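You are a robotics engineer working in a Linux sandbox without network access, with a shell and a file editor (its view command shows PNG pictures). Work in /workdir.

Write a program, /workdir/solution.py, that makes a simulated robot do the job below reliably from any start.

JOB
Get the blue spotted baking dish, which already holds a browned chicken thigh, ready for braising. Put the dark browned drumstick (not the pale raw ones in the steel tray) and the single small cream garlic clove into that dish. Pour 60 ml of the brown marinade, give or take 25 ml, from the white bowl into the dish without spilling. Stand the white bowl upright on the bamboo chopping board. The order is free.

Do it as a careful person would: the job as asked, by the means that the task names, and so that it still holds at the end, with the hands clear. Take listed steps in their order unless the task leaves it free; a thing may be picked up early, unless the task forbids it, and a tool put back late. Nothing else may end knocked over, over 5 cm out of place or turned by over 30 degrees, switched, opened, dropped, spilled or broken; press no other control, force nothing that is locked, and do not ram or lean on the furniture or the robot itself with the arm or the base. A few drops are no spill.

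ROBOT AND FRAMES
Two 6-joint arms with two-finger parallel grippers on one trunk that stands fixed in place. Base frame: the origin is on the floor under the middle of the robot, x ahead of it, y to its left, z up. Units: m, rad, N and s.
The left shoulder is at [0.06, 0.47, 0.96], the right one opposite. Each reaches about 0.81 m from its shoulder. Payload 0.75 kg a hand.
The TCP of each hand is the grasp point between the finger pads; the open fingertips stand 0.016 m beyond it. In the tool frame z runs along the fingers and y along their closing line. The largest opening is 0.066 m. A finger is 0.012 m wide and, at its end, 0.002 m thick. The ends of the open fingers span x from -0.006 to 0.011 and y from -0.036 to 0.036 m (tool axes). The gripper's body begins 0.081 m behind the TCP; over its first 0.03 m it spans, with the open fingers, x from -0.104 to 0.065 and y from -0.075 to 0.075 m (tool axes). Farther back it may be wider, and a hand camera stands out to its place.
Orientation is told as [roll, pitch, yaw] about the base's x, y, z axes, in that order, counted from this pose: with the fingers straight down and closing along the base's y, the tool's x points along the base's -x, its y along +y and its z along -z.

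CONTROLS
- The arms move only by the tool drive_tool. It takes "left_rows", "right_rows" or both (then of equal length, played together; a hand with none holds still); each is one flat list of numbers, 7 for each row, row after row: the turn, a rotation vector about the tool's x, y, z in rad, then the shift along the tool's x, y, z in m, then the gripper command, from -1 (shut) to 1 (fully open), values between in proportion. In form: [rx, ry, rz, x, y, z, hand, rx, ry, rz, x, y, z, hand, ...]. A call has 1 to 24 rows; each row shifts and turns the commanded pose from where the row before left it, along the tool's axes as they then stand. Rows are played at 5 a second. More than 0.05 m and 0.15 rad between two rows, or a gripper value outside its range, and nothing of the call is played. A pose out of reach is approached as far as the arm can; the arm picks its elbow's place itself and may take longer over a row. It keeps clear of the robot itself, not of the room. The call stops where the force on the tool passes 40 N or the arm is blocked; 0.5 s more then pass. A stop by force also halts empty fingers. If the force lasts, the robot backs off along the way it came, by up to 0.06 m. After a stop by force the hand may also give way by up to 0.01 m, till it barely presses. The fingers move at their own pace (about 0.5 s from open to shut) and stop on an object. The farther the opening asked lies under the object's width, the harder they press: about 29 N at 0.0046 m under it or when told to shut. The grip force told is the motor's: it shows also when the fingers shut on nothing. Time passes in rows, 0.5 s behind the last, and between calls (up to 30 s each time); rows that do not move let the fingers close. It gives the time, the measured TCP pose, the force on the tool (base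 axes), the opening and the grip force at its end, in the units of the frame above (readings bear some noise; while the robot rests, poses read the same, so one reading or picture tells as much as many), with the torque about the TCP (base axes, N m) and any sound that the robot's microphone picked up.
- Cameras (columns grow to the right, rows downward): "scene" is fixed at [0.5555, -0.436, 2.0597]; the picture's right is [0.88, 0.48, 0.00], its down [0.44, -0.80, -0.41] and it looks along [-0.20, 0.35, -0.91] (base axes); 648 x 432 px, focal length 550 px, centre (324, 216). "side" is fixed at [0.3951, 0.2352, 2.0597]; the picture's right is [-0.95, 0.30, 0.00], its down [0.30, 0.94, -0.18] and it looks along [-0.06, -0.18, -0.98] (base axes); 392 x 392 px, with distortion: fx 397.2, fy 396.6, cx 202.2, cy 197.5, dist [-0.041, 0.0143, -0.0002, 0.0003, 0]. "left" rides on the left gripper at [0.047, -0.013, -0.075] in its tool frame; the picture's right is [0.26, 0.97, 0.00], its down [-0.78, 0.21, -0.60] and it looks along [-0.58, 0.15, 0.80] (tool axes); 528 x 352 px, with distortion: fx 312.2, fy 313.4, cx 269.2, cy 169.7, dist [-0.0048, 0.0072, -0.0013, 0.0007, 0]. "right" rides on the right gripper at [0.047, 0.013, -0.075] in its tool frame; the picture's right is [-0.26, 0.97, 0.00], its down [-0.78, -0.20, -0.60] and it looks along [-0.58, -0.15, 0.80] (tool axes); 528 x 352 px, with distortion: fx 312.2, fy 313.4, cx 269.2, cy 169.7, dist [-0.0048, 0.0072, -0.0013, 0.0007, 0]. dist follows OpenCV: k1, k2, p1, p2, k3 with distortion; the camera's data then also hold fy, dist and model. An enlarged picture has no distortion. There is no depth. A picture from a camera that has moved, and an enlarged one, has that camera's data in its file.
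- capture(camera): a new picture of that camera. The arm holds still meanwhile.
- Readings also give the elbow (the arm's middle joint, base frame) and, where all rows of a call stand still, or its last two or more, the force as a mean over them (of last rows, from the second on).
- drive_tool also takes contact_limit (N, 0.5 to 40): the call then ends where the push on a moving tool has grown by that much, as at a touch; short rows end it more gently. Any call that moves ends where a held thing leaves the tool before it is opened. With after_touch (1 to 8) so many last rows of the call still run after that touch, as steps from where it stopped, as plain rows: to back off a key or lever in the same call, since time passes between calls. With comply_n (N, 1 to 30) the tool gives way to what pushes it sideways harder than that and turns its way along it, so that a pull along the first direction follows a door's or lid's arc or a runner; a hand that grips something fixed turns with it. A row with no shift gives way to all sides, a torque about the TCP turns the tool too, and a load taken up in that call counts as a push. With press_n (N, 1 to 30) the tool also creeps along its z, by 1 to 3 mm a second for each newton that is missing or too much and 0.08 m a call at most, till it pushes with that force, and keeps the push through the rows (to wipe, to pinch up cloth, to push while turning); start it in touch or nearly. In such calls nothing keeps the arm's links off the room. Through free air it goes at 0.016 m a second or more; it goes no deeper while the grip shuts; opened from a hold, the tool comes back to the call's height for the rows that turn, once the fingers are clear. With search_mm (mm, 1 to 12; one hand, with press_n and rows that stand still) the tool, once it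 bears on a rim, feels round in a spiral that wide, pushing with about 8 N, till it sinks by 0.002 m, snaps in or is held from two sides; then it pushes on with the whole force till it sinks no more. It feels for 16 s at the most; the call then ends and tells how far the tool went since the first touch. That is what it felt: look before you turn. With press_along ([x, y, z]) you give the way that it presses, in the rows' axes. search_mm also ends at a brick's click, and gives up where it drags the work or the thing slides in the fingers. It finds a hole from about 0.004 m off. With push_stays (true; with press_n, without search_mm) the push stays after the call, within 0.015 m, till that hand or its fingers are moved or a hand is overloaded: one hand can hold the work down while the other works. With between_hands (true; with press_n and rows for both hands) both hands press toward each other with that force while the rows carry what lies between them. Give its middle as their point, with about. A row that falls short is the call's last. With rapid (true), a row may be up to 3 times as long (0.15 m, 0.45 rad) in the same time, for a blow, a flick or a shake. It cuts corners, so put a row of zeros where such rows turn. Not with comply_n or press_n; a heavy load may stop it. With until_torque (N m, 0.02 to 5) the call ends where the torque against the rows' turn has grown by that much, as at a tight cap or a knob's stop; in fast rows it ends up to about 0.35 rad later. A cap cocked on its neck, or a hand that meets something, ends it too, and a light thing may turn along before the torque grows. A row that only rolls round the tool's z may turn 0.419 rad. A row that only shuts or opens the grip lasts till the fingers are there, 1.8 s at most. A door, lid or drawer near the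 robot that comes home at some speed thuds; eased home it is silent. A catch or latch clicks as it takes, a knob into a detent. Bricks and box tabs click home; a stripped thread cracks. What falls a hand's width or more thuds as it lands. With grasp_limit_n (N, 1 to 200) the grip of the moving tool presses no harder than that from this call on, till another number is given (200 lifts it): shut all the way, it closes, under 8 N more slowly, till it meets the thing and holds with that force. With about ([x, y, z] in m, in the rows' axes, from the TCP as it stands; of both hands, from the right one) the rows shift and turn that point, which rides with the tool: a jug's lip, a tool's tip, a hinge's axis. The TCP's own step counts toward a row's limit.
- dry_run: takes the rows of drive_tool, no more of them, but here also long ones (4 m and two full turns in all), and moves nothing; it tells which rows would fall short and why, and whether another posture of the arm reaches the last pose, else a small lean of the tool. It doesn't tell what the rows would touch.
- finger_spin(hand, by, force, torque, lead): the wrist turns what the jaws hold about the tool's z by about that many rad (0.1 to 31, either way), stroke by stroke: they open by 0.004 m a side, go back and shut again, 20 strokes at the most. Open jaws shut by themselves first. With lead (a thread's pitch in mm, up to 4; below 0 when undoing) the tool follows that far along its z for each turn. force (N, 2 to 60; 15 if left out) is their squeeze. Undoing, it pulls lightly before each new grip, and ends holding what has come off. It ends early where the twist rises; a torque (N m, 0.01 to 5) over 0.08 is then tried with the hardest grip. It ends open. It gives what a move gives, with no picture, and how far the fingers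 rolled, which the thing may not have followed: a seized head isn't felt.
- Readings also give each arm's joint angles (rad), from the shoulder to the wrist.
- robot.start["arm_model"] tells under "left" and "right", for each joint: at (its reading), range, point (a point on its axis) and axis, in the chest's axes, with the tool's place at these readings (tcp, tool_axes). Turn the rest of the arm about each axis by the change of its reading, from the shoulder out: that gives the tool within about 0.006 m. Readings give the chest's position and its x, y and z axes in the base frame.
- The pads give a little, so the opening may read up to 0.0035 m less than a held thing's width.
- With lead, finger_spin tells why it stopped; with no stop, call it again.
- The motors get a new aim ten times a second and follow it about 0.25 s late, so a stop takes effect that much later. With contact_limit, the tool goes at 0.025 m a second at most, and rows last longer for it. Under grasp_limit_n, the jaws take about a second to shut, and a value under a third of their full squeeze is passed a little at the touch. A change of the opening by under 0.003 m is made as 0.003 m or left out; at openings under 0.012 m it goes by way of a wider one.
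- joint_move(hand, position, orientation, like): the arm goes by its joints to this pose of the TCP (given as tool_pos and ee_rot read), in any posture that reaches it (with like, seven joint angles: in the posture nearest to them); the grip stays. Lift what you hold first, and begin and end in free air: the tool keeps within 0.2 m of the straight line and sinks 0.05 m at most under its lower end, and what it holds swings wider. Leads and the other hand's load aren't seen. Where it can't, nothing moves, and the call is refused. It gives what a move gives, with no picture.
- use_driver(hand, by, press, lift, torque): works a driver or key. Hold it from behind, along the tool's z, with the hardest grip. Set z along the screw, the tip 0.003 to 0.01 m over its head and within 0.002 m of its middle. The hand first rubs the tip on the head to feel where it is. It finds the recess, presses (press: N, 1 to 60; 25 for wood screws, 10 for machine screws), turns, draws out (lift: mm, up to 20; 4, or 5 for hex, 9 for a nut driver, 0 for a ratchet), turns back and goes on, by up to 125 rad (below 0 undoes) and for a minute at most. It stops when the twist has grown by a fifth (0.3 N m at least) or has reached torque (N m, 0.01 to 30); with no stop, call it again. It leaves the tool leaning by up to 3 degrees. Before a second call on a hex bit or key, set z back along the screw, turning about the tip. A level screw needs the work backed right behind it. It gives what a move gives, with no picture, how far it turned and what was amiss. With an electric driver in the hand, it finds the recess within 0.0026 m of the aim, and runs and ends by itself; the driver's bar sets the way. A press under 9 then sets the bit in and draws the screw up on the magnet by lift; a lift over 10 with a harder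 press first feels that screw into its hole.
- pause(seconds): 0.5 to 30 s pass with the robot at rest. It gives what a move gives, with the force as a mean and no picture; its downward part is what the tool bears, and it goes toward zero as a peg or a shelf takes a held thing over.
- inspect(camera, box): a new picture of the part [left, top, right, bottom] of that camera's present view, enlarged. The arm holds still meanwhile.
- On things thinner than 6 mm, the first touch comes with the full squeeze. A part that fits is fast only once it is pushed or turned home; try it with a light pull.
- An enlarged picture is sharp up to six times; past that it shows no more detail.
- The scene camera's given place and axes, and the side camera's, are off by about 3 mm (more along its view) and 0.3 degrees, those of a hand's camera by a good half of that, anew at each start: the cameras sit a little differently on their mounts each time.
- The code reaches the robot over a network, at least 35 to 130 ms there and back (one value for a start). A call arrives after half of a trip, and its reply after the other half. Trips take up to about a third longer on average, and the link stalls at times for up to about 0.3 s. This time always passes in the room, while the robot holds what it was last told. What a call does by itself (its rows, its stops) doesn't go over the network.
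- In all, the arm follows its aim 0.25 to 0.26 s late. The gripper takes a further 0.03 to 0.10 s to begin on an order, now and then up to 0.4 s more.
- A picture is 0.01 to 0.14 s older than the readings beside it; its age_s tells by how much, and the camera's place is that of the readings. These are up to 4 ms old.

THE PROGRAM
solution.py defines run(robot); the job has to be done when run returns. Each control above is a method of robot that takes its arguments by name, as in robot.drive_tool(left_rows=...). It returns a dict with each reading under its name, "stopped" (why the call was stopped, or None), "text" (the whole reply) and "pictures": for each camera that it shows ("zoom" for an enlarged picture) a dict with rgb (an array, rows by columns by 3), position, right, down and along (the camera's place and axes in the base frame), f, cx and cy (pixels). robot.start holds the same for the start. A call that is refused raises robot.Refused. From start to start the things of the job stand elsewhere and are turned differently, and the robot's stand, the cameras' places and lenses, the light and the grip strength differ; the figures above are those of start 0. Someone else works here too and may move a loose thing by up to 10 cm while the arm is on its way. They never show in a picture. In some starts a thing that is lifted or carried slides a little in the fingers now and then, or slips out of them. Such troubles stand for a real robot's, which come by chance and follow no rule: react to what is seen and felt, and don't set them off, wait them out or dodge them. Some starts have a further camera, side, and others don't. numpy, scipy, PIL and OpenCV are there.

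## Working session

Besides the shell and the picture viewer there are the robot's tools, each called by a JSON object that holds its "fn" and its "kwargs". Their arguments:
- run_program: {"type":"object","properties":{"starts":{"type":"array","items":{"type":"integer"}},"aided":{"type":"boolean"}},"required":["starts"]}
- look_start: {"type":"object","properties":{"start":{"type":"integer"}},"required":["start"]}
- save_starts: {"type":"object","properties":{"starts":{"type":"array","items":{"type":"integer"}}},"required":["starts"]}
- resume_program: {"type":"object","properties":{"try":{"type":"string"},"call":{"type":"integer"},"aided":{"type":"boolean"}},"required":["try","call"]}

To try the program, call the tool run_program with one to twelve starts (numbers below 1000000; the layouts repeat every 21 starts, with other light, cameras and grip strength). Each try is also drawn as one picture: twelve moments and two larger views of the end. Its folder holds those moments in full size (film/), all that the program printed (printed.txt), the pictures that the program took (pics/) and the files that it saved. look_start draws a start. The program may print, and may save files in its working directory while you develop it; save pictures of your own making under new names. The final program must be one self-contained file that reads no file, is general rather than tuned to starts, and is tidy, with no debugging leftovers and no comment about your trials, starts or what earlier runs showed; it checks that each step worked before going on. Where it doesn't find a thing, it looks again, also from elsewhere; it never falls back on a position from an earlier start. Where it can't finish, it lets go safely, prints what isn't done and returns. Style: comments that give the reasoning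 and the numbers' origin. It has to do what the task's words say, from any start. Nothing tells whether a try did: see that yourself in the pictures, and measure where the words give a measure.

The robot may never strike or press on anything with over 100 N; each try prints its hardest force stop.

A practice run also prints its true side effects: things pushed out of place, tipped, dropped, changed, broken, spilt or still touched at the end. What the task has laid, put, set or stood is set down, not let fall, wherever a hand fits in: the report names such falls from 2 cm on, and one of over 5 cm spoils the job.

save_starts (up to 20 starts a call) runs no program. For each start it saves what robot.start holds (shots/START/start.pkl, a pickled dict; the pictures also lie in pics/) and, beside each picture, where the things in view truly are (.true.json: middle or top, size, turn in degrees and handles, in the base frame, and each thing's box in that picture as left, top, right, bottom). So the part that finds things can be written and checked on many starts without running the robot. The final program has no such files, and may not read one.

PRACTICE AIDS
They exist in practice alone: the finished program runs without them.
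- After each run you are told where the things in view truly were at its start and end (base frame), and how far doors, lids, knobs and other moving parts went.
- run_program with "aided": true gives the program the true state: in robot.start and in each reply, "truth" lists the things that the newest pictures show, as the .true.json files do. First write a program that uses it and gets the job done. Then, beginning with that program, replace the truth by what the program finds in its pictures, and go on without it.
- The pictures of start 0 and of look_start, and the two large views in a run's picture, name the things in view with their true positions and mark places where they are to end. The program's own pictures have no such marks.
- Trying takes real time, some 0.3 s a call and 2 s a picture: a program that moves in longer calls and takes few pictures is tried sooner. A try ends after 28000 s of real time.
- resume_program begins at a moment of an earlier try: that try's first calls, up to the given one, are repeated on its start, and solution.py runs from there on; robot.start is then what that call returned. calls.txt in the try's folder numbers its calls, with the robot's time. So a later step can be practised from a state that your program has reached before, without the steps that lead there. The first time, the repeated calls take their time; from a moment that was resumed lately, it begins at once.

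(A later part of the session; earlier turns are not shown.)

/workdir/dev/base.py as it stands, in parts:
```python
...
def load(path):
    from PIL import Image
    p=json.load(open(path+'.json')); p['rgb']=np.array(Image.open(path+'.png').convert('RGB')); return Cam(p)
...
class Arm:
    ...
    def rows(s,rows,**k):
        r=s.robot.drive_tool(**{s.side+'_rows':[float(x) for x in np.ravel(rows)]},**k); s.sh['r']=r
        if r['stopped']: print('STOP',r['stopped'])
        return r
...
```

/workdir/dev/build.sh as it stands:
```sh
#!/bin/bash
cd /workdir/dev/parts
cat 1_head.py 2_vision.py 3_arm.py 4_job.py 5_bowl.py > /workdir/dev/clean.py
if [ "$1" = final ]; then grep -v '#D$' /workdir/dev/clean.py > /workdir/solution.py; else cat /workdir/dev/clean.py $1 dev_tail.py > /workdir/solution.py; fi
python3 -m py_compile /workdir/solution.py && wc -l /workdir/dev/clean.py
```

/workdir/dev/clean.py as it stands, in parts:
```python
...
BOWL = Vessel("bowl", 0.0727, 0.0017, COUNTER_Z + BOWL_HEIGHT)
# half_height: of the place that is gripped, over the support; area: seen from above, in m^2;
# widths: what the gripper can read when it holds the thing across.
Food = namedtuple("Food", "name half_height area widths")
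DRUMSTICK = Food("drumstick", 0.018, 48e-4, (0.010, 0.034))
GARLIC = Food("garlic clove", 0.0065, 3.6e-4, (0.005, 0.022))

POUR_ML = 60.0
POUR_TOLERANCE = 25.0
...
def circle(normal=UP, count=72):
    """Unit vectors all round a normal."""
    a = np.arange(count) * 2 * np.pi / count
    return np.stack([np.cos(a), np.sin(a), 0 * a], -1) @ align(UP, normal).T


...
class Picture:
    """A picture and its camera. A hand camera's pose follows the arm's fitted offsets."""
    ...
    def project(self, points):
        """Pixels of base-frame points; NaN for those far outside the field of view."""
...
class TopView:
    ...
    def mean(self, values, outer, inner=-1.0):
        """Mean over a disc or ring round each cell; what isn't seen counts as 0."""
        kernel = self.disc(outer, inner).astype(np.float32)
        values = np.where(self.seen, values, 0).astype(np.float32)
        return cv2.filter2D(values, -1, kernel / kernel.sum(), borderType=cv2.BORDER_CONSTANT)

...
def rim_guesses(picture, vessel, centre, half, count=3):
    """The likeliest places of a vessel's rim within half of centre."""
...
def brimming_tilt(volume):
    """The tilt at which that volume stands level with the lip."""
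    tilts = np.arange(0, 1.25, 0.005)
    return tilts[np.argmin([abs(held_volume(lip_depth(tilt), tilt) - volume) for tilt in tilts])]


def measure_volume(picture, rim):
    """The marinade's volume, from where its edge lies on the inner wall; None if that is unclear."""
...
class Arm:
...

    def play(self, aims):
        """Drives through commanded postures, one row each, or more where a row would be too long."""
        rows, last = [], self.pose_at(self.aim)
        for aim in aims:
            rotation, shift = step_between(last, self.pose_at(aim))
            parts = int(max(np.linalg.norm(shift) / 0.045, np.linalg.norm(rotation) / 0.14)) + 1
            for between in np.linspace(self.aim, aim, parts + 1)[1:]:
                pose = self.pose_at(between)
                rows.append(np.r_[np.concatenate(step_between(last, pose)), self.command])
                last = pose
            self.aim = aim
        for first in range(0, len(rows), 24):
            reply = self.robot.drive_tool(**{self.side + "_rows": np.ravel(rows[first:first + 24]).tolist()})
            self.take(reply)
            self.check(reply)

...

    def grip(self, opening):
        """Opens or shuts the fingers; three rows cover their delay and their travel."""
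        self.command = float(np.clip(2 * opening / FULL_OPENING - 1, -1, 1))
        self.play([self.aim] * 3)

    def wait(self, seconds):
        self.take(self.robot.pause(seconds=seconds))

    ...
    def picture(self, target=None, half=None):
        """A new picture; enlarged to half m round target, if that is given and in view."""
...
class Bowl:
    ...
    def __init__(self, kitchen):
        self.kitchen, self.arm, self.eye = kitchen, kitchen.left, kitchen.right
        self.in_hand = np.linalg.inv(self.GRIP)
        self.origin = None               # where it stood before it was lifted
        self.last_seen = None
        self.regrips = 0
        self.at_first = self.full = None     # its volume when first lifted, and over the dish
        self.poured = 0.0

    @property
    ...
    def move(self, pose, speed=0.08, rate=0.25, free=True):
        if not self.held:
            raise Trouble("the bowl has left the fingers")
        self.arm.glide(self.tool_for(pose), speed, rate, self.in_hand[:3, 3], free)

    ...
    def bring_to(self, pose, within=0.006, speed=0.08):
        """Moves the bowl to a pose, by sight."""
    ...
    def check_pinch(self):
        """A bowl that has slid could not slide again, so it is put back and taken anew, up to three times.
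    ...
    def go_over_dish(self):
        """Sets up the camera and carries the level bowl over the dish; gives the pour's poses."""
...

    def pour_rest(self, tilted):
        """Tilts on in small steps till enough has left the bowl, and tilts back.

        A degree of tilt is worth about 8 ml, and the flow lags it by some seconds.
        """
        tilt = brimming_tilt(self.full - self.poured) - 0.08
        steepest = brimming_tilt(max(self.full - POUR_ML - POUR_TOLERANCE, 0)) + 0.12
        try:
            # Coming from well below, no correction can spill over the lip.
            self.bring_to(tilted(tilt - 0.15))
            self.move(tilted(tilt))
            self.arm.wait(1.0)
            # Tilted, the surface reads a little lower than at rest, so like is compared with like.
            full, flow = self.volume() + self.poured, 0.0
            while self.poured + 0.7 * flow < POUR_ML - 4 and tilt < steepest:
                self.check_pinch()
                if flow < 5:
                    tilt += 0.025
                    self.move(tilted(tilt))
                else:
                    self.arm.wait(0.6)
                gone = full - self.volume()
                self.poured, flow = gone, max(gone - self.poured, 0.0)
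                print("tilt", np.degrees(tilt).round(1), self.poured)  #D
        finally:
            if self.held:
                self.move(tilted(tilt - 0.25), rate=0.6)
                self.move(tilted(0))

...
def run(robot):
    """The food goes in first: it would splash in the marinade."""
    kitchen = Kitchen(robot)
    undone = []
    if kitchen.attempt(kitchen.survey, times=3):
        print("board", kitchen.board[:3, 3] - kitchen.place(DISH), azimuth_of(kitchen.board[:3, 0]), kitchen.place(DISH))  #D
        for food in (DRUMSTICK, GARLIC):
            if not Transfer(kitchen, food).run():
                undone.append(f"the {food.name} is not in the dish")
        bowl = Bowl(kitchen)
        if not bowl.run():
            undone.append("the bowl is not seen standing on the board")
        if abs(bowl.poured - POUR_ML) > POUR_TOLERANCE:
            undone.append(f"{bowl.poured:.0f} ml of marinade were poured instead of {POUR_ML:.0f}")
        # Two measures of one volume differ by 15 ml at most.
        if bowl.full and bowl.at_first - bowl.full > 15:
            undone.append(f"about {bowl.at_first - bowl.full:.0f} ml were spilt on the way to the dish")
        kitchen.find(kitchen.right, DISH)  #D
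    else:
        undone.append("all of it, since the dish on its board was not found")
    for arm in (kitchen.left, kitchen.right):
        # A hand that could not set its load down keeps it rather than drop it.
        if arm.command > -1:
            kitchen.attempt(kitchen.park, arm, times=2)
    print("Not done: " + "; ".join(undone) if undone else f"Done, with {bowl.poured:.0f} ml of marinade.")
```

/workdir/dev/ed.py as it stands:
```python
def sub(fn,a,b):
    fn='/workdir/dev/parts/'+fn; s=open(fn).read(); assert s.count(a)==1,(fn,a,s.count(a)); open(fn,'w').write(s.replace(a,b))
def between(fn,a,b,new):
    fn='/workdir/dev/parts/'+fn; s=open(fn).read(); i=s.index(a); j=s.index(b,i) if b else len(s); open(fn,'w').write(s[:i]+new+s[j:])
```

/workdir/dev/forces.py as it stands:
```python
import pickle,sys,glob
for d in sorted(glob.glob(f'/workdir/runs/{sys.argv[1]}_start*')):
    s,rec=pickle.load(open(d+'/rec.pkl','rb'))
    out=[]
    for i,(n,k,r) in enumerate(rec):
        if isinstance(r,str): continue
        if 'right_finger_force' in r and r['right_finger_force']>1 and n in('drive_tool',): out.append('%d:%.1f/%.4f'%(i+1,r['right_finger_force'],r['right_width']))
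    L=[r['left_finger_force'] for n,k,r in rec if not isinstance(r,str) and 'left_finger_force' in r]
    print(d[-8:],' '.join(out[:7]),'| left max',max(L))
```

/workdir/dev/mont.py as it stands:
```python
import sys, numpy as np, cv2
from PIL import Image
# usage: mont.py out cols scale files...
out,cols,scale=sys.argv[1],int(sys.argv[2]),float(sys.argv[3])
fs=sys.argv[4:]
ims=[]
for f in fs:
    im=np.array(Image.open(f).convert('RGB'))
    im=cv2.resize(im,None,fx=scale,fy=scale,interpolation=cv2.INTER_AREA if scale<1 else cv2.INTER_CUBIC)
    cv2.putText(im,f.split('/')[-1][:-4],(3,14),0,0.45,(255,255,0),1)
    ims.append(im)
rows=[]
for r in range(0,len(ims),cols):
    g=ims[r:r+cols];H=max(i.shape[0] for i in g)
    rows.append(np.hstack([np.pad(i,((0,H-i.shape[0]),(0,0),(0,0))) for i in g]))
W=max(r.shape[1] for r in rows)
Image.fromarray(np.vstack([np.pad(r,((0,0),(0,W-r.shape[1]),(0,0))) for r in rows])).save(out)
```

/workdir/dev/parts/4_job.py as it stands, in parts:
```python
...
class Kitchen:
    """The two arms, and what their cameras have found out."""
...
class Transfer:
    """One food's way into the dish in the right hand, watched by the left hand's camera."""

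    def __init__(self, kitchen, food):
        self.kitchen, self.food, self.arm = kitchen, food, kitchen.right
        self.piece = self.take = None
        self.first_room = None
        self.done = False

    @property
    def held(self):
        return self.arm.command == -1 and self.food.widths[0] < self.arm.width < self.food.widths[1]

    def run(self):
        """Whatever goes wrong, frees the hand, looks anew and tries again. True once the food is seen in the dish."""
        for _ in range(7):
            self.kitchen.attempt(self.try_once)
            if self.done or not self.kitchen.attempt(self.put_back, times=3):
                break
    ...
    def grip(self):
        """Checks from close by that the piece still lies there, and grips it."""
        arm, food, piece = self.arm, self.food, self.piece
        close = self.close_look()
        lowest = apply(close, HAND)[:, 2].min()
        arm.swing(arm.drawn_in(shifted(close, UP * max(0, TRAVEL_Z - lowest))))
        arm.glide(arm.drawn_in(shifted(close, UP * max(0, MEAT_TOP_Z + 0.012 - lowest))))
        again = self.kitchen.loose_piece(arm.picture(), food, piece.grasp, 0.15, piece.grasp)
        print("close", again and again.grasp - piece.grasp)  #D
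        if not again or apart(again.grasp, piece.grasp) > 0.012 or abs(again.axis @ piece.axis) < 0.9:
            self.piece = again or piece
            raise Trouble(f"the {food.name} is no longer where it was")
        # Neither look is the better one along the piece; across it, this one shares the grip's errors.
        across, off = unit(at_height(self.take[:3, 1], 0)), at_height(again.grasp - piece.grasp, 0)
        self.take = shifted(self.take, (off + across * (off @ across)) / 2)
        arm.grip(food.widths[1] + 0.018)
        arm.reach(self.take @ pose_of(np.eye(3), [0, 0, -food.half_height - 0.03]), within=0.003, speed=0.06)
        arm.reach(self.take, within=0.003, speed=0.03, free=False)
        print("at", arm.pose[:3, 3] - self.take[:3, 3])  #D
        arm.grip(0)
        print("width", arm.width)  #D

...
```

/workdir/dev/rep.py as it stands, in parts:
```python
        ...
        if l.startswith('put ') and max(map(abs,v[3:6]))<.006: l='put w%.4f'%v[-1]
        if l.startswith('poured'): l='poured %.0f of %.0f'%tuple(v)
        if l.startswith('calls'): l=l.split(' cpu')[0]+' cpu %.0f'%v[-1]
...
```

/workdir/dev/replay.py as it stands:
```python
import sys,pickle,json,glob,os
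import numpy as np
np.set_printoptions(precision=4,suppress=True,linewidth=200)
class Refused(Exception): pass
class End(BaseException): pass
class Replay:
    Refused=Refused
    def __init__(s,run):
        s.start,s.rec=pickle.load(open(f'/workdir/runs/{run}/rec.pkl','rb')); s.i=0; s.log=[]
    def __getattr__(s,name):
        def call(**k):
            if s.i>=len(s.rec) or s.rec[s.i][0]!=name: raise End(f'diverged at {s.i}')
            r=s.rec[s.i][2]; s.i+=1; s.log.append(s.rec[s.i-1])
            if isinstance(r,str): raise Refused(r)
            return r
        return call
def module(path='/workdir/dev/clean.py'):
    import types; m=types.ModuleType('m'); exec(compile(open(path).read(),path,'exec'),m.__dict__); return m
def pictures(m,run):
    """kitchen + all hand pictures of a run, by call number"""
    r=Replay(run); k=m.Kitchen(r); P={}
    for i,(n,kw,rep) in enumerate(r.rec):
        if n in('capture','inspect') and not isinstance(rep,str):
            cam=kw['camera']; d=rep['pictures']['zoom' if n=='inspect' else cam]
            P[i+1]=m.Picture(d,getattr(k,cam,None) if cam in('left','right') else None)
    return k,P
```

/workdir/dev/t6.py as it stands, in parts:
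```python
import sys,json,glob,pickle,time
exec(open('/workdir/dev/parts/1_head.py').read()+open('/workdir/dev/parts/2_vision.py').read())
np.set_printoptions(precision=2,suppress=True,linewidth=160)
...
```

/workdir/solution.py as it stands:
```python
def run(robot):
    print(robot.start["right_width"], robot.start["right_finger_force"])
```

```bash
cd /workdir/dev; cat ed.py; cat > e30.py <<'E'
from ed import *
sub('parts/1_head.py','''# widths: what the gripper can read when it holds the thing across.
Food = namedtuple("Food", "name half_height area widths")
DRUMSTICK = Food("drumstick", 0.018, 48e-4, (0.010, 0.034))
GARLIC = Food("garlic clove", 0.0065, 3.6e-4, (0.005, 0.022))
''','''# widths: what the gripper can read when it holds the thing across; squeeze: in N, enough to
# hold it level, and well under the gripper's full 30 N, which can crush food.
Food = namedtuple("Food", "name half_height area widths squeeze")
DRUMSTICK = Food("drumstick", 0.018, 48e-4, (0.010, 0.034), 18)
GARLIC = Food("garlic clove", 0.0065, 3.6e-4, (0.005, 0.022), 12)
''')
sub('parts/3_arm.py','def play(self, aims):','def play(self, aims, **options):')
sub('parts/3_arm.py','''            reply = self.robot.drive_tool(**{self.side + "_rows": np.ravel(rows[first:first + 24]).tolist()})
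''','''            options[self.side + "_rows"] = np.ravel(rows[first:first + 24]).tolist()
            reply = self.robot.drive_tool(**options)
''')
sub('parts/3_arm.py','''    def grip(self, opening):''','''    def grip(self, opening, **options):''')
sub('parts/3_arm.py','self.play([self.aim] * 3)','self.play([self.aim] * 3, **options)')
sub('parts/4_job.py','''        arm.grip(0)
        print("width"''','''        arm.grip(0, grasp_limit_n=food.squeeze)
        print("width"''')
between('parts/5_bowl.py','    def pour_rest(self, tilted):','    @property\n    def has_poured','''    def gauge(self, looks=1):
        """Measures what has left the bowl.

        It does so only with the bowl tilted: in the level one a fingertip dips into the marinade,
        and the volume reads a tenth higher.
        """
        left = np.mean([self.volume() for _ in range(looks)])
        self.full = self.full or left
        self.poured = self.full - left

    def pour_rest(self, tilted, tilt):
        """Tilts on in small steps till enough has left the bowl; gives the last tilt.

        A degree of tilt is worth about 8 ml. The flow lags it by some seconds,
        so the bowl waits while it runs, and stops about 7 ml early.
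        """
        steepest = brimming_tilt(max(self.full - POUR_ML - POUR_TOLERANCE, 0)) + 0.12
        flow = 0.0
        self.move(tilted(tilt))
        while self.poured + 0.7 * flow < POUR_ML - 7 and tilt < steepest:
            self.check_pinch()
            if flow < 5:
                tilt += 0.025
                self.move(tilted(tilt))
            else:
                self.arm.wait(0.6)
            before = self.poured
            self.gauge()
            flow = max(self.poured - before, 0.0)
            print("tilt", np.degrees(tilt).round(1), self.poured)  #D
        return tilt

    def pour(self):
        """Pours, measures what is left once the marinade is at rest, and adds more if it was too little."""
        tilted = self.go_over_dish()
        volume = self.volume()
        if self.full is None:
            self.spilt = self.at_first - volume
        # Coming from well below the brim, no correction of the pose can spill over the lip.
        tilt = brimming_tilt(volume) - 0.2
        try:
            self.bring_to(tilted(tilt))
            for _ in range(4):
                self.arm.wait(1.5)
                self.gauge(looks=2)
                print("poured", self.poured, "of", self.full)  #D
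                if self.has_poured:
                    return
                tilt = self.pour_rest(tilted, tilt + 0.14) - 0.25
                self.move(tilted(tilt), rate=0.6)
        finally:
            # Whatever happens, the bowl comes level, and its last drops fall, while it is over the dish.
            if self.held:
                self.move(tilted(0), rate=0.4)
                self.arm.wait(1.5)

''')
sub('parts/5_bowl.py','''        self.at_first = self.full = None     # its volume when first lifted, and over the dish
        self.poured = 0.0
''','''        self.at_first = None             # its volume when first lifted
        self.full = None                 # and as gauged just before the pour
        self.poured = self.spilt = 0.0
''')
sub('parts/5_bowl.py','''        # Two measures of one volume differ by 15 ml at most.
        if bowl.full and bowl.at_first - bowl.full > 15:
            undone.append(f"about {bowl.at_first - bowl.full:.0f} ml were spilt on the way to the dish")
''','''        # Two measures of one volume differ by 15 ml at most.
        if bowl.spilt > 15:
            undone.append(f"about {bowl.spilt:.0f} ml were spilt on the way to the dish")
''')
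E
python3 e30.py; ./build.sh; sed -n '/def gauge/,/def has_poured/p' clean.py | head -5
```

```text
def sub(fn,a,b):
    fn='/workdir/dev/parts/'+fn; s=open(fn).read(); assert s.count(a)==1,(fn,a,s.count(a)); open(fn,'w').write(s.replace(a,b))
def between(fn,a,b,new):
    fn='/workdir/dev/parts/'+fn; s=open(fn).read(); i=s.index(a); j=s.index(b,i) if b else len(s); open(fn,'w').write(s[:i]+new+s[j:])
1589 /workdir/dev/clean.pyTraceback (most recent call last):
  File "/workdir/dev/e30.py", line 2, in <module>
    sub('parts/1_head.py','''# widths: what the gripper can read when it holds the thing across.
    ~~~^^^^^^^^^^^^^^^^^^^^^^^^^^^^^^^^^^^^^^^^^^^^^^^^^^^^^^^^^^^^^^^^^^^^^^^^^^^^^^^^^^^^^^^^^
    Food = namedtuple("Food", "name half_height area widths")
    ^^^^^^^^^^^^^^^^^^^^^^^^^^^^^^^^^^^^^^^^^^^^^^^^^^^^^^^^^
    ...<6 lines>...
    GARLIC = Food("garlic clove", 0.0065, 3.6e-4, (0.005, 0.022), 12)
    ^^^^^^^^^^^^^^^^^^^^^^^^^^^^^^^^^^^^^^^^^^^^^^^^^^^^^^^^^^^^^^^^^
    ''')
    ^^^^
  File "/workdir/dev/ed.py", line 2, in sub
    fn='/workdir/dev/parts/'+fn; s=open(fn).read(); assert s.count(a)==1,(fn,a,s.count(a)); open(fn,'w').write(s.replace(a,b))
                                   ~~~~^^^^
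FileNotFoundError: [Errno 2] No such file or directory: '/workdir/dev/parts/parts/1_head.py'
```

```bash
cd /workdir/dev; sed -i "s#'parts/#'#g; s/tilt + 0.14/tilt + 0.12/" e30.py; python3 - <<'E'
s=open('e30.py').read()
s=s.replace('''        It does so only with the bowl tilted: in the level one a fingertip dips into the marinade,
        and the volume reads a tenth higher.
''','''        The bowl has to be tilted for it: in the level one a fingertip dips into the marinade,
        and the reading is unsure by 10 ml.
''')
open('e30.py','w').write(s)
E
python3 e30.py; 
cat > parts/exp7.py <<'E'

# experiment: no side camera; one injected drop of each food; one forced regrip of the bowl
_init = Kitchen.__init__
def _init2(self, robot):
    _init(self, robot); self.fixed_cameras = ["scene"]
Kitchen.__init__ = _init2
E
./build.sh exp7.py; grep -n "V \|poured" /dev/null; sed -i "s/l.startswith('poured'): l='poured %.0f of %.0f'%tuple(v)/l.startswith('poured'): l='poured %.0f of %.0f'%tuple(v[:2])/" rep.py
```

```text
1604 /workdir/dev/clean.py
```

{"fn": "run_program", "kwargs": {"starts": [119,115,120,118]}}

```text
start 119: the program ran to its end; ended at 221 s after 187 calls; force stops 0; side effects: none; picture: runs/026_start119/film.png
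truly, at the start (base frame, m): browned chicken drumstick middle [0.58, -0.241, 0.94], turned -90.0 degrees; spotted baking dish middle [0.45, -0.05, 0.939], turned -105.0 degrees; garlic clove middle [0.42, -0.25, 0.924], turned -90.0 degrees; marinade bowl middle [0.486, 0.337, 0.934], turned -84.0 degrees; chopping board top [0.51, -0.08, 0.918], turned -90.0 degrees; browned chicken thigh middle [0.434, -0.01, 0.946], turned -90.0 degrees; bamboo chopping board middle [0.515, -0.081, 0.914], turned -92.0 degrees; rice cup middle [0.4, -0.51, 0.926], turned -90.0 degrees
truly, at the end (base frame, m): browned chicken drumstick middle [0.463, -0.076, 0.947], turned -85.0 degrees; spotted baking dish middle [0.45, -0.05, 0.939], turned -105.0 degrees; garlic clove middle [0.385, -0.079, 0.931], turned -108.0 degrees; marinade bowl middle [0.619, 0.069, 0.952], turned -37.0 degrees; chopping board top [0.51, -0.08, 0.918], turned -90.0 degrees; rice cup middle [0.4, -0.51, 0.926], turned -90.0 degrees; oven temperature dial middle [0.293, 0.502, 0.806], turned to 0.0 degrees (shut 0.0, open 260.0); kitchen scale middle [0.47, -0.69, 0.909], turned -90.0 degrees; kitchen scale tare button middle [0.384, -0.745, 0.919], slid to -0.0 (shut 0.0, open 0.002)
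truly, parts that move: oven temperature dial turns from 0 (shut) to 260 (open) degrees: 0 at the start, 0 to 0 on the way, 0 at the end; hob four zone key slides from 0 (shut) to 2 (open) mm: -0 at the start, -0 to -0 on the way, -0 at the end; hob three zone key slides from 0 (shut) to 2 (open) mm: -0 at the start, -0 to -0 on the way, -0 at the end; top drawer slides from 0 (shut) to 475 (open) mm: 0 at the start, 0 to 0 on the way, 0 at the end; crockery cupboard door turns from 0 (shut) to 94 (open) degrees: 0 at the start, 0 to 0 on the way, 0 at the end; second drawer slides from 0 (shut) to 475 (open) mm: 0 at the start, 0 to 0 on the way, 0 at the end; hob two zone key slides from 0 (shut) to 2 (open) mm: -0 at the start, -0 to -0 on the way, -0 at the end; hob one zone key slides from 0 (shut) to 2 (open) mm: -0 at the start, -0 to -0 on the way, -0 at the end

start 115: the program ran to its end; ended at 187 s after 169 calls; force stops 0; side effects: none; picture: runs/026_start115/film.png
truly, at the start (base frame, m): browned chicken drumstick middle [0.53, -0.291, 0.94], turned -90.0 degrees; spotted baking dish middle [0.4, -0.1, 0.939], turned -105.0 degrees; garlic clove middle [0.37, -0.3, 0.924], turned -90.0 degrees; marinade bowl middle [0.419, 0.292, 0.934], turned 41.0 degrees; chopping board top [0.46, -0.13, 0.918], turned -90.0 degrees; browned chicken thigh middle [0.384, -0.061, 0.946], turned -90.0 degrees; bamboo chopping board middle [0.465, -0.132, 0.914], turned -92.0 degrees; oven temperature dial middle [0.243, 0.452, 0.806], turned to 0.0 degrees (shut 0.0, open 260.0); hob four zone key middle [0.579, 0.49, 0.906], slid to -0.0 (shut 0.0, open 0.002); hob three zone key middle [0.579, 0.53, 0.906], slid to -0.0 (shut 0.0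, open 0.002); hob two zone key middle [0.579, 0.57, 0.906], slid to -0.0 (shut 0.0, open 0.002); hob one zone key middle [0.579, 0.61, 0.906], slid to -0.0 (shut 0.0, open 0.002); rice cup middle [0.35, -0.56, 0.926], turned -90.0 degrees; hob plus key middle [0.579, 0.67, 0.906], slid to -0.0 (shut 0.0, open 0.002); hob minus key middle [0.579, 0.71, 0.906], slid to -0.0 (shut 0.0, open 0.002)
truly, at the end (base frame, m): browned chicken drumstick middle [0.417, -0.128, 0.947], turned -85.0 degrees; spotted baking dish middle [0.4, -0.1, 0.939], turned -105.0 degrees; garlic clove middle [0.329, -0.111, 0.931], turned -83.0 degrees; marinade bowl middle [0.564, 0.023, 0.952], turned 86.0 degrees; chopping board top [0.46, -0.13, 0.918], turned -90.0 degrees; rice cup middle [0.35, -0.56, 0.926], turned -90.0 degrees; oven temperature dial middle [0.243, 0.452, 0.806], turned to 0.0 degrees (shut 0.0, open 260.0); hob four zone key middle [0.579, 0.49, 0.906], slid to -0.0 (shut 0.0, open 0.002); hob three zone key middle [0.579, 0.53, 0.906], slid to -0.0 (shut 0.0, open 0.002); kitchen scale middle [0.42, -0.74, 0.909], turned -90.0 degrees; hob two zone key middle [0.579, 0.57, 0.906], slid to -0.0 (shut 0.0, open 0.002); hob one zone key middle [0.579, 0.61, 0.906], slid to -0.0 (shut 0.0, open 0.002); kitchen scale tare button middle [0.334, -0.795, 0.919], slid to -0.0 (shut 0.0, open 0.002); hob plus key middle [0.579, 0.67, 0.906], slid to -0.0 (shut 0.0, open 0.002); lime middle [0.637, -0.633, 0.93], turned -92.0 degrees
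truly, parts that move: oven temperature dial turns from 0 (shut) to 260 (open) degrees: 0 at the start, 0 to 0 on the way, 0 at the end; hob four zone key slides from 0 (shut) to 2 (open) mm: -0 at the start, -0 to -0 on the way, -0 at the end; hob three zone key slides from 0 (shut) to 2 (open) mm: -0 at the start, -0 to -0 on the way, -0 at the end; hob two zone key slides from 0 (shut) to 2 (open) mm: -0 at the start, -0 to -0 on the way, -0 at the end; hob one zone key slides from 0 (shut) to 2 (open) mm: -0 at the start, -0 to -0 on the way, -0 at the end; hob plus key slides from 0 (shut) to 2 (open) mm: -0 at the start, -0 to -0 on the way, -0 at the end; hob minus key slides from 0 (shut) to 2 (open) mm: -0 at the start, -0 to -0 on the way, -0 at the end; top drawer slides from 0 (shut) to 475 (open) mm: 0 at the start, 0 to 0 on the way, 0 at the end

start 120: the program ran to its end; ended at 215 s after 196 calls; force stops 0; side effects: none; picture: runs/026_start120/film.png
truly, at the start (base frame, m): browned chicken drumstick middle [0.58, -0.191, 0.94], turned -90.0 degrees; spotted baking dish middle [0.45, 0.0, 0.939], turned -105.0 degrees; garlic clove middle [0.42, -0.2, 0.924], turned -90.0 degrees; marinade bowl middle [0.414, 0.412, 0.934], turned 76.0 degrees; chopping board top [0.51, -0.03, 0.918], turned -90.0 degrees; kitchen scale tare button middle [0.384, -0.695, 0.919], slid to -0.0 (shut 0.0, open 0.002); browned chicken thigh middle [0.434, 0.039, 0.946], turned -90.0 degrees; mug middle [0.42, -0.83, 0.947], turned -60.0 degrees; kitchen scale middle [0.47, -0.64, 0.909], turned -90.0 degrees; rice cup middle [0.4, -0.46, 0.926], turned -90.0 degrees; bamboo chopping board middle [0.515, -0.032, 0.914], turned -92.0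 degrees; mug middle [0.43, -0.96, 0.947], turned -150.0 degrees
truly, at the end (base frame, m): browned chicken drumstick middle [0.475, -0.031, 0.947], turned -88.0 degrees; spotted baking dish middle [0.45, 0.0, 0.939], turned -105.0 degrees; garlic clove middle [0.393, -0.037, 0.931], turned -89.0 degrees; marinade bowl middle [0.617, 0.121, 0.952], turned 117.0 degrees; chopping board top [0.51, -0.03, 0.918], turned -90.0 degrees; rice cup middle [0.4, -0.46, 0.926], turned -90.0 degrees; kitchen scale tare button middle [0.384, -0.695, 0.919], slid to -0.0 (shut 0.0, open 0.002); kitchen scale middle [0.47, -0.64, 0.909], turned -90.0 degrees; oven temperature dial middle [0.293, 0.552, 0.806], turned to 0.0 degrees (shut 0.0, open 260.0); mug middle [0.42, -0.83, 0.947], turned -60.0 degrees; hob four zone key middle [0.629, 0.59, 0.906], slid to -0.0 (shut 0.0, open 0.002); hob three zone key middle [0.629, 0.63, 0.906], slid to -0.0 (shut 0.0, open 0.002)
truly, parts that move: kitchen scale tare button slides from 0 (shut) to 2 (open) mm: -0 at the start, -0 to -0 on the way, -0 at the end; oven temperature dial turns from 0 (shut) to 260 (open) degrees: 0 at the start, 0 to 0 on the way, 0 at the end; hob four zone key slides from 0 (shut) to 2 (open) mm: -0 at the start, -0 to -0 on the way, -0 at the end; hob three zone key slides from 0 (shut) to 2 (open) mm: -0 at the start, -0 to -0 on the way, -0 at the end; top drawer slides from 0 (shut) to 475 (open) mm: 0 at the start, 0 to 0 on the way, 0 at the end; crockery cupboard door turns from 0 (shut) to 94 (open) degrees: 0 at the start, 0 to 0 on the way, 0 at the end; hob two zone key slides from 0 (shut) to 2 (open) mm: -0 at the start, -0 to -0 on the way, -0 at the end; hob one zone key slides from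 0 (shut) to 2 (open) mm: -0 at the start, -0 to -0 on the way, -0 at the end

start 118: the program ran to its end; ended at 202 s after 188 calls; force stops 0; side effects: none; picture: runs/026_start118/film.png
truly, at the start (base frame, m): browned chicken drumstick middle [0.53, -0.291, 0.94], turned -90.0 degrees; spotted baking dish middle [0.4, -0.1, 0.939], turned -105.0 degrees; garlic clove middle [0.37, -0.3, 0.924], turned -90.0 degrees; marinade bowl middle [0.373, 0.232, 0.934], turned 164.0 degrees; chopping board top [0.46, -0.13, 0.918], turned -90.0 degrees; browned chicken thigh middle [0.384, -0.061, 0.946], turned -90.0 degrees; bamboo chopping board middle [0.465, -0.132, 0.914], turned -92.0 degrees; rice cup middle [0.35, -0.56, 0.926], turned -90.0 degrees; oven temperature dial middle [0.243, 0.452, 0.806], turned to 0.0 degrees (shut 0.0, open 260.0); hob four zone key middle [0.579, 0.49, 0.906], slid to -0.0 (shut 0.0, open 0.002); hob three zone key middle [0.579, 0.53, 0.906], slid to -0.0 (shut 0.0, open 0.002); hob two zone key middle [0.579, 0.57, 0.906], slid to -0.0 (shut 0.0, open 0.002); hob one zone key middle [0.579, 0.61, 0.906], slid to -0.0 (shut 0.0, open 0.002); hob plus key middle [0.579, 0.67, 0.906], slid to -0.0 (shut 0.0, open 0.002)
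truly, at the end (base frame, m): browned chicken drumstick middle [0.415, -0.128, 0.947], turned -85.0 degrees; spotted baking dish middle [0.4, -0.1, 0.939], turned -105.0 degrees; garlic clove middle [0.332, -0.131, 0.931], turned -107.0 degrees; marinade bowl middle [0.562, 0.02, 0.952], turned -138.0 degrees; chopping board top [0.46, -0.13, 0.918], turned -90.0 degrees; rice cup middle [0.35, -0.56, 0.926], turned -90.0 degrees; oven temperature dial middle [0.243, 0.452, 0.806], turned to 0.0 degrees (shut 0.0, open 260.0); kitchen scale middle [0.42, -0.74, 0.909], turned -90.0 degrees; kitchen scale tare button middle [0.334, -0.795, 0.919], slid to -0.0 (shut 0.0, open 0.002)
truly, parts that move: oven temperature dial turns from 0 (shut) to 260 (open) degrees: 0 at the start, 0 to 0 on the way, 0 at the end; hob four zone key slides from 0 (shut) to 2 (open) mm: -0 at the start, -0 to -0 on the way, -0 at the end; hob three zone key slides from 0 (shut) to 2 (open) mm: -0 at the start, -0 to -0 on the way, -0 at the end; hob two zone key slides from 0 (shut) to 2 (open) mm: -0 at the start, -0 to -0 on the way, -0 at the end; hob one zone key slides from 0 (shut) to 2 (open) mm: -0 at the start, -0 to -0 on the way, -0 at the end; hob plus key slides from 0 (shut) to 2 (open) mm: -0 at the start, -0 to -0 on the way, -0 at the end; hob minus key slides from 0 (shut) to 2 (open) mm: -0 at the start, -0 to -0 on the way, -0 at the end; top drawer slides from 0 (shut) to 475 (open) mm: 0 at the start, 0 to 0 on the way, 0 at the end
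```

```bash
cd /workdir/dev; python3 rep.py 026; python3 forces.py 026; for s in 119 115 120 118; do echo == $s; awk '{print $1,$4}' ../runs/026_start$s/calls.txt | sed -n '64,100p' | awk '{printf "%s:%s ",$1,substr($2,1,2)}'; echo; grep 'sight.*bowl' ../runs/026_start$s/log.txt | cut -c1-90; grep ^tilt ../runs/026_start$s/log.txt | awk '{printf "%s:%.0f ",$2,$3}'; echo; done
```

```text
== 026_start115
   width 0.0177 | put w0.0177 | width 0.0123 | put w0.0123 | poured 50 of 126 | Done, with 50 ml of marinade. | calls 169 time 186.6 cpu 9 | droop -4..4, -12..1 qmin 0.77 | last in-pour 50
== 026_start118
   width 0.0178 | put w0.0175 | width 0.0125 | put w0.0125 | poured 58 of 115 | Done, with 58 ml of marinade. | calls 188 time 202.0 cpu 16 | droop -2..5, -10..4 qmin 0.75 | last in-pour 56
== 026_start119
   width 0.018 | put w0.0177 | width 0.0122 | put w0.0122 | poured 57 of 136 | Done, with 57 ml of marinade. | calls 187 time 221.4 cpu 15 | droop -4..4, -13..1 qmin 0.77 | last in-pour 57
== 026_start120
   width 0.0179 | put w0.0179 | width 0.0122 | put w0.0122 | REFUSED joint_move it found no way there; nothing moved | REFUSED joint_move it found no way there; nothing moved | poured 52 of 134 | Done, with 52 ml of marinade. | calls 196 time 214.5 cpu 17 | droop -9..1, -11..-1 qmin 0.74 | last in-pour 50
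start115 28:15.6/0.0177 29:15.1/0.0175 30:15.4/0.0175 31:15.1/0.0175 33:15.0/0.0177 34:15.1/0.0177 53:12.7/0.0123 | left max 26.6
start118 30:15.5/0.0178 31:14.9/0.0178 32:14.9/0.0175 33:15.0/0.0175 35:15.5/0.0178 36:14.6/0.0175 55:11.1/0.0125 | left max 20.6
start119 30:16.1/0.0180 31:15.9/0.0177 32:16.2/0.0177 33:16.3/0.0177 35:16.0/0.0180 36:16.2/0.0177 56:9.6/0.0122 | left max 33.5
start120 34:16.4/0.0179 35:15.5/0.0179 36:16.5/0.0179 37:15.4/0.0179 39:16.1/0.0179 40:16.1/0.0179 69:11.6/0.0122 | left max 33.4
== 119
64:dr 65:dr 66:dr 67:jo 68:in 69:jo 70:ca 71:jo 72:in 73:ca 74:ca 75:jo 76:in 77:ca 78:ca 79:jo 80:in 81:ca 82:ca 83:jo 84:in 85:ca 86:jo 87:in 88:jo 89:in 90:jo 91:in 92:jo 93:dr 94:jo 95:in 96:dr 97:in 98:dr 99:dr 100:in 
   #85 sight left bowl q0.71 raw [0.4867 0.3384 0.968 ] [-0.7 -0.4] fit [0.4858 0.339  0.9
   #87 sight left bowl q1.00 raw [0.486  0.3384 0.9682] [ 0.8 -2.6] fit [0.4864 0.3384 0.9
   #89 sight left bowl q0.83 raw [0.4877 0.3382 0.9691] [0.6 0.3] fit [0.4889 0.3378 0.968
   #91 sight left bowl q0.90 raw [0.4892 0.338  0.9684] [-1.2 -0.7] fit [0.4884 0.3383 0.9
   #95 sight right bowl q0.94 raw [0.4968 0.3323 0.9646] [0.3 0.3] fit [0.4895 0.3364 0.96
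   #97 sight right bowl q0.95 raw [0.4894 0.3362 0.9674] [0.  0.3] fit [0.4894 0.3363 0.96
   #183 sight right bowl q0.88 raw [0.6199 0.0704 0.9868] [ 0.8 -0.4] fit [0.6198 0.0706 0
28.6:-1 30.1:-2 31.5:-4 32.9:-2 34.4:-2 35.8:-3 37.2:3 37.2:8 37.2:12 38.7:16 40.1:28 40.1:39 40.1:43 41.5:47 43.0:57 
== 115
64:jo 65:in 66:jo 67:ca 68:jo 69:in 70:jo 71:in 72:jo 73:in 74:jo 75:dr 76:jo 77:in 78:dr 79:in 80:dr 81:dr 82:in 83:dr 84:in 85:dr 86:in 87:dr 88:in 89:in 90:dr 91:in 92:jo 93:in 94:dr 95:in 96:dr 97:in 98:in 99:in 100:dr 
   #69 sight left bowl q0.95 raw [0.4227 0.2939 0.9679] [0.4 4. ] fit [0.4235 0.2932 0.967
   #71 sight left bowl q0.82 raw [0.425  0.293  0.9692] [-0.5 -0.7] fit [0.423  0.2929 0.9
   #73 sight left bowl q0.86 raw [0.4246 0.2905 0.9693] [-0.7  0.5] fit [0.4236 0.2914 0.9
   #77 sight right bowl q0.90 raw [0.4269 0.2879 0.9683] [0.7 0.6] fit [0.4242 0.2895 0.96
   #79 sight right bowl q0.89 raw [0.4242 0.2894 0.9682] [0.6 0.5] fit [0.4244 0.2896 0.96
   #165 sight right bowl q0.81 raw [0.568  0.022  0.9858] [-0.7 -0.6] fit [0.5678 0.0215 0
28.9:-8 30.4:-8 31.8:-8 33.2:-7 34.7:-9 36.1:-1 36.1:4 37.5:12 37.5:20 37.5:27 37.5:30 39.0:33 40.4:37 41.8:50 
== 120
64:dr 65:ca 66:dr 67:dr 68:dr 69:dr 70:dr 71:dr 72:dr 73:in 74:dr 75:dr 76:dr 77:dr 78:dr 79:dr 80:jo 81:in 82:jo 83:ca 84:jo 85:jo 86:in 87:ca 88:ca 89:jo 90:in 91:ca 92:ca 93:jo 94:in 95:ca 96:jo 97:in 98:jo 99:in 100:jo 
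   #96 sight left bowl q0.93 raw [0.4132 0.4151 0.9645] [ 0.7 -1. ] fit [0.4091 0.416  0.9
   #98 sight left bowl q0.98 raw [0.413  0.414  0.9659] [-0.6 -1.8] fit [0.4127 0.4132 0.9
   #100 sight left bowl q0.90 raw [0.4069 0.4127 0.9671] [1.1 0.6] fit [0.4125 0.4134 0.96
   #102 sight left bowl q0.91 raw [0.4133 0.4108 0.9671] [-0.5 -0.1] fit [0.4119 0.4114 0.
   #108 sight right bowl q0.92 raw [0.4133 0.4117 0.9683] [0.4 0.2] fit [0.4124 0.4119 0.9
   #110 sight right bowl q0.94 raw [0.4131 0.4111 0.968 ] [0.  0.4] fit [0.4132 0.4112 0.9
   #192 sight right bowl q0.91 raw [0.6153 0.1209 0.9856] [ 0.7 -0.1] fit [0.6153 0.1209 0
28.6:-5 30.1:-4 31.5:-5 32.9:-4 34.4:-2 35.8:3 37.2:17 37.2:30 37.2:35 37.2:36 38.7:42 38.7:45 40.1:50 
== 118
64:dr 65:dr 66:jo 67:in 68:jo 69:ca 70:jo 71:in 72:ca 73:ca 74:jo 75:in 76:ca 77:ca 78:jo 79:in 80:ca 81:ca 82:jo 83:in 84:ca 85:ca 86:jo 87:in 88:ca 89:jo 90:in 91:jo 92:in 93:jo 94:in 95:jo 96:dr 97:jo 98:in 99:dr 100:in 
   #88 sight left bowl q0.90 raw [0.3819 0.2305 0.9696] [-0.7  0.7] fit [0.3823 0.2302 0.9
   #90 sight left bowl q0.95 raw [0.381  0.2311 0.9682] [1.5 3.6] fit [0.3828 0.2305 0.967
   #92 sight left bowl q0.71 raw [0.3874 0.229  0.9667] [-2.1  0.1] fit [0.3792 0.2316 0.9
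   #94 sight left bowl q0.86 raw [0.3804 0.2306 0.9713] [ 0.6 -0.2] fit [0.3809 0.2298 0.9
   #98 sight right bowl q0.93 raw [0.3781 0.2339 0.9671] [1.2 0.2] fit [0.3802 0.233  0.96
   #100 sight right bowl q0.89 raw [0.3806 0.2317 0.9667] [1.1 0.1] fit [0.3806 0.2319 0.9
   #184 sight right bowl q0.88 raw [0.5698 0.022  0.9863] [-0.3  0.9] fit [0.5699 0.0219 0
31.2:-1 32.7:-2 34.1:-5 35.5:5 35.5:10 37.0:15 37.0:21 37.0:26 37.0:29 38.4:30 39.8:35 39.8:45 39.8:48 41.3:50 42.7:56 
```

View /workdir/dev/v.png

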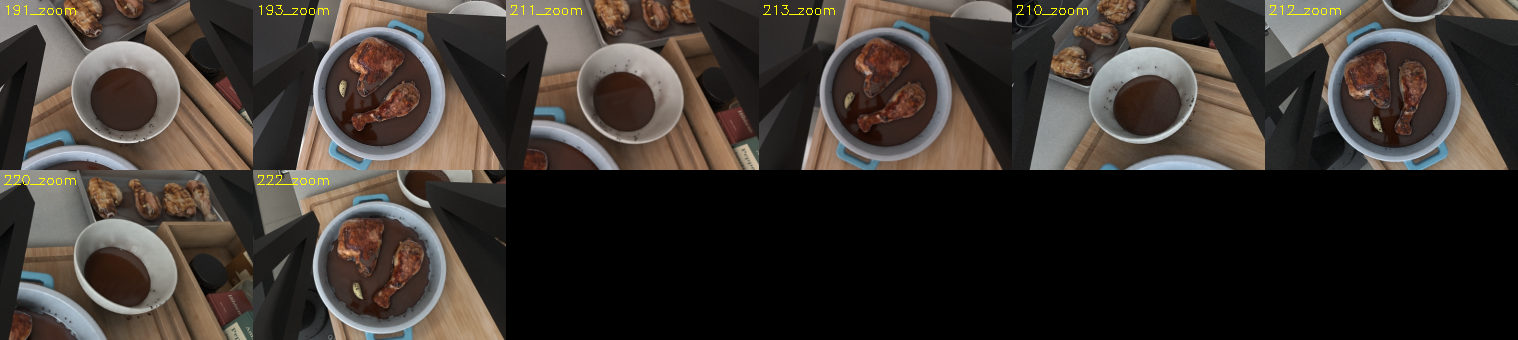

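```bash
cd /workdir/dev; cat > v3.py <<'E'
# standing-bowl volumes (right camera) before and after, by replay with the run's own program
import sys,re,glob,numpy as np
from replay import *
for d in sorted(glob.glob(f'/workdir/runs/{sys.argv[1]}_start*')):
    run=d.split('/')[-1]; src=open(d+'/solution.py').read().split('# ======== development only')[0]; open('/tmp/r.py','w').write(src)
    m=module('/tmp/r.py'); r=Replay(run); out=[]
    old=m.Kitchen.note
    def note(self,picture,vessel,rim,old=old):
        old(self,picture,vessel,rim)
        if vessel is m.BOWL and picture.arm.side=='right': out.append(m.measure_volume(picture,rim))
    m.Kitchen.note=note; m.print=lambda *a,**k:None
    try: m.run(r)
    except End as e: print(e)
    print(run,np.round(out),'standing difference %.0f'%(np.mean(out[:2])-out[-1]))
E
python3 v3.py 026
cat > h1.py <<'E'
import sys,cv2
from PIL import Image
from replay import *
m=module(); ims=[]
for run in sys.argv[1:]:
    r=Replay(run); i=[i for i,(n,k,_) in enumerate(r.rec) if n=='capture' and k['camera']=='scene' ][-1]
    for d in (r.rec[i][2]['pictures']['scene'],r.start['pictures']['scene']):
        p=m.Picture(d); im=np.array(d['rgb'],np.uint8).copy()
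        for j,g in enumerate(m.rim_guesses(p,m.BOWL,np.array([.45,0,m.BOWL.rim_z]),.5,count=4)):
            u=p.project(g).astype(int); cv2.circle(im,tuple(map(int,u)),30,(0,255,0),1); cv2.putText(im,str(j),tuple(map(int,u)),0,.6,(255,0,0),2)
        ims.append(im)
Image.fromarray(np.vstack([np.hstack(ims[0::2]),np.hstack(ims[1::2])])).save('v.png')
E
python3 h1.py 026_start119 026_start120 026_start118
```

```text
026_start115 [148. 153.  90.] standing difference 61
026_start118 [143. 136.  69.] standing difference 70
026_start119 [166. 158.  91.] standing difference 72
026_start120 [157. 159.  95.] standing difference 63
```

View /workdir/dev/v.png

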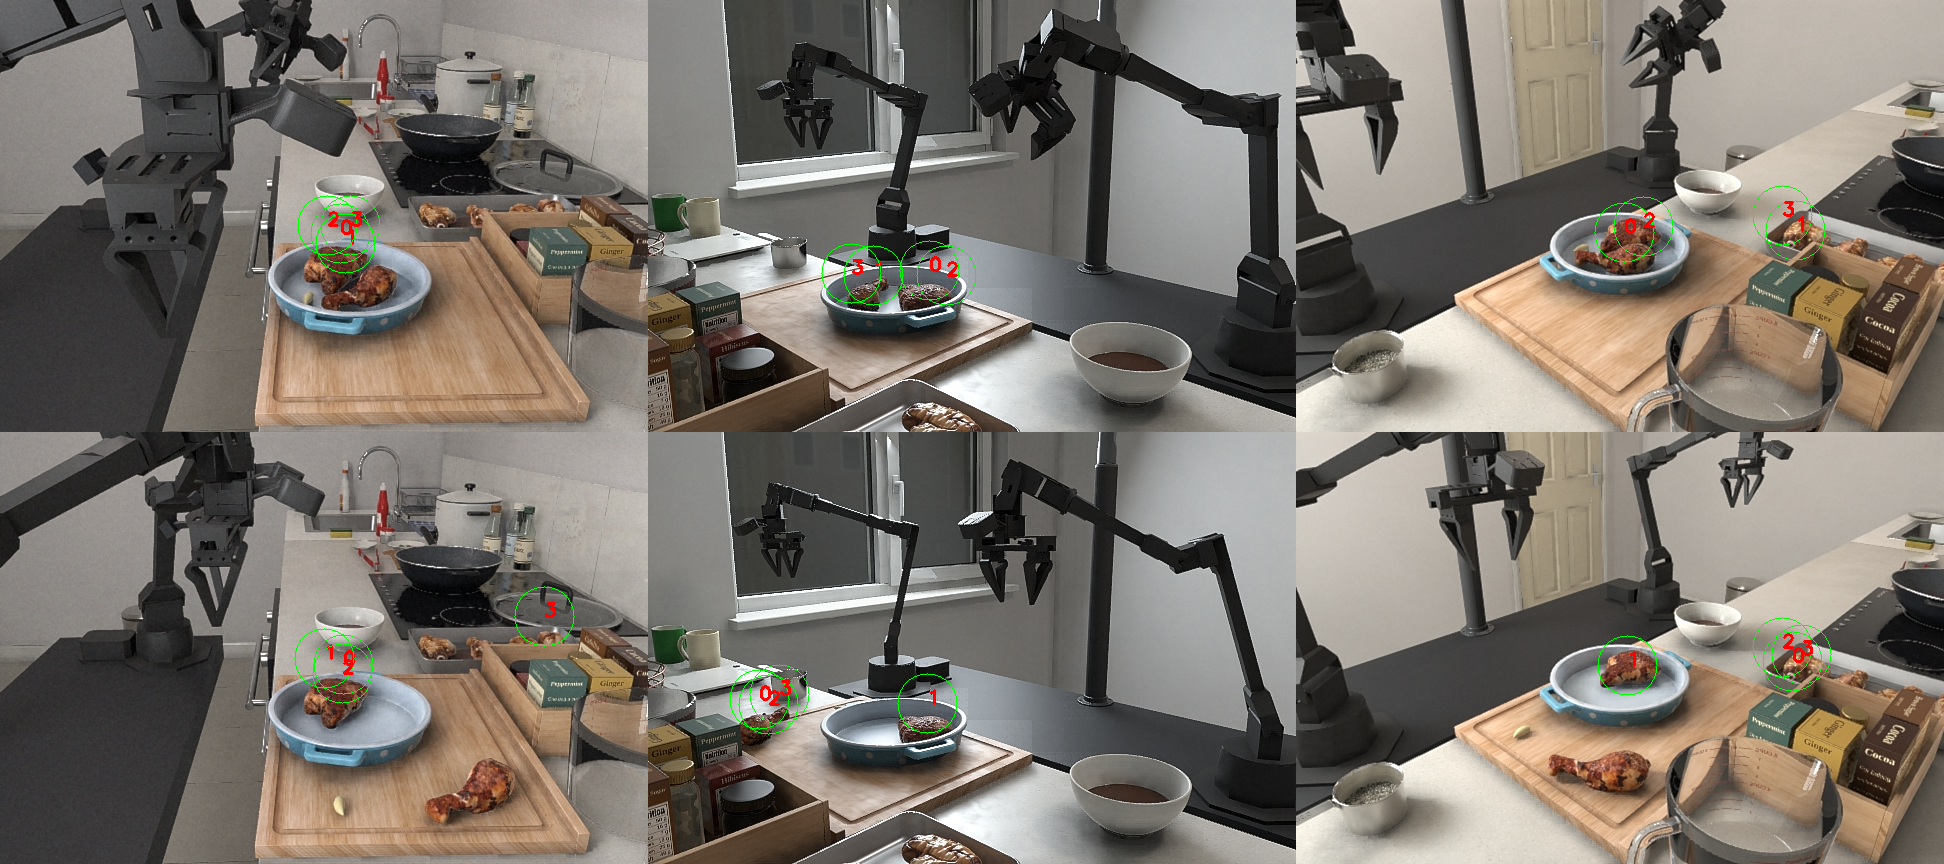

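```bash
cd /workdir/dev; cat > m1.py <<'E'
import glob,re,json,numpy as np
vec=lambda s:np.array([float(x) for x in s.split()])
for d in sorted(glob.glob('/workdir/runs/0*_start*')):
    try: L=open(d+'/log.txt').read()
    except: continue
    n=int(d.split('start')[-1]); T={}
    for f in glob.glob(f'/workdir/shots/{n%21}/pics/*.true.json'):
        t=json.load(open(f)); t=t if isinstance(t,list) else t.get('things',t)
        for x in t:
            if isinstance(x,dict) and 'middle' in x: T[x['name']]=np.array(x['middle'])
    o=[]
    for key,name,off in (('\ndrumstick \[(.*?)\]','browned chicken drumstick',(-.027,-.022)),('\ngarlic clove \[(.*?)\]','garlic clove',(0,0)),('sight \w+ bowl.*?fit \[(.*?)\]','marinade bowl',(0,0)),('sight \w+ dish.*?fit \[(.*?)\]','spotted baking dish',(0,0))):
        M=re.findall(key,L)
        if M and name in T:
            e=[np.linalg.norm(vec(x)[:2]-T[name][:2]-off) for x in (M if 'dish' in name else M[:1])]
            if max(e)>.018: o.append((name,round(max(e),3)))
    if o: print(d[-12:],o)
print(list(T))
E
python3 m1.py 2>/dev/null
```

```text
[]
```

```bash
cd /workdir/dev; ls ../shots/3 ../shots/3/pics; head -c 500 ../shots/3/pics/*side.true.json
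```

```text
../shots/3:
pics
start.pkl

../shots/3/pics:
000_left.json
000_left.png
000_left.true.json
000_right.json
000_right.png
000_right.true.json
000_scene.json
000_scene.png
000_scene.true.json
000_side.json
000_side.png
000_side.true.json
{"time_s": 0.0, "things": [{"name": "browned chicken drumstick", "centre": [0.58, -0.241, 0.94], "size": [0.101, 0.123, 0.044], "yaw": -90.0, "tilt": 0, "foot_top_z": [0.918, 0.962], "box": [205, 304, 253, 325]}, {"name": "spotted baking dish", "centre": [0.45, -0.05, 0.939], "size": [0.284, 0.244, 0.041], "yaw": -105.0, "tilt": 0, "foot_top_z": [0.918, 0.959], "handles": [[0.416, -0.182, 0.946], [0.484, 0.082, 0.946]], "box": [178, 192, 261, 277]}, {"name": "garlic clove", "centre": [0.42, -0.2
```

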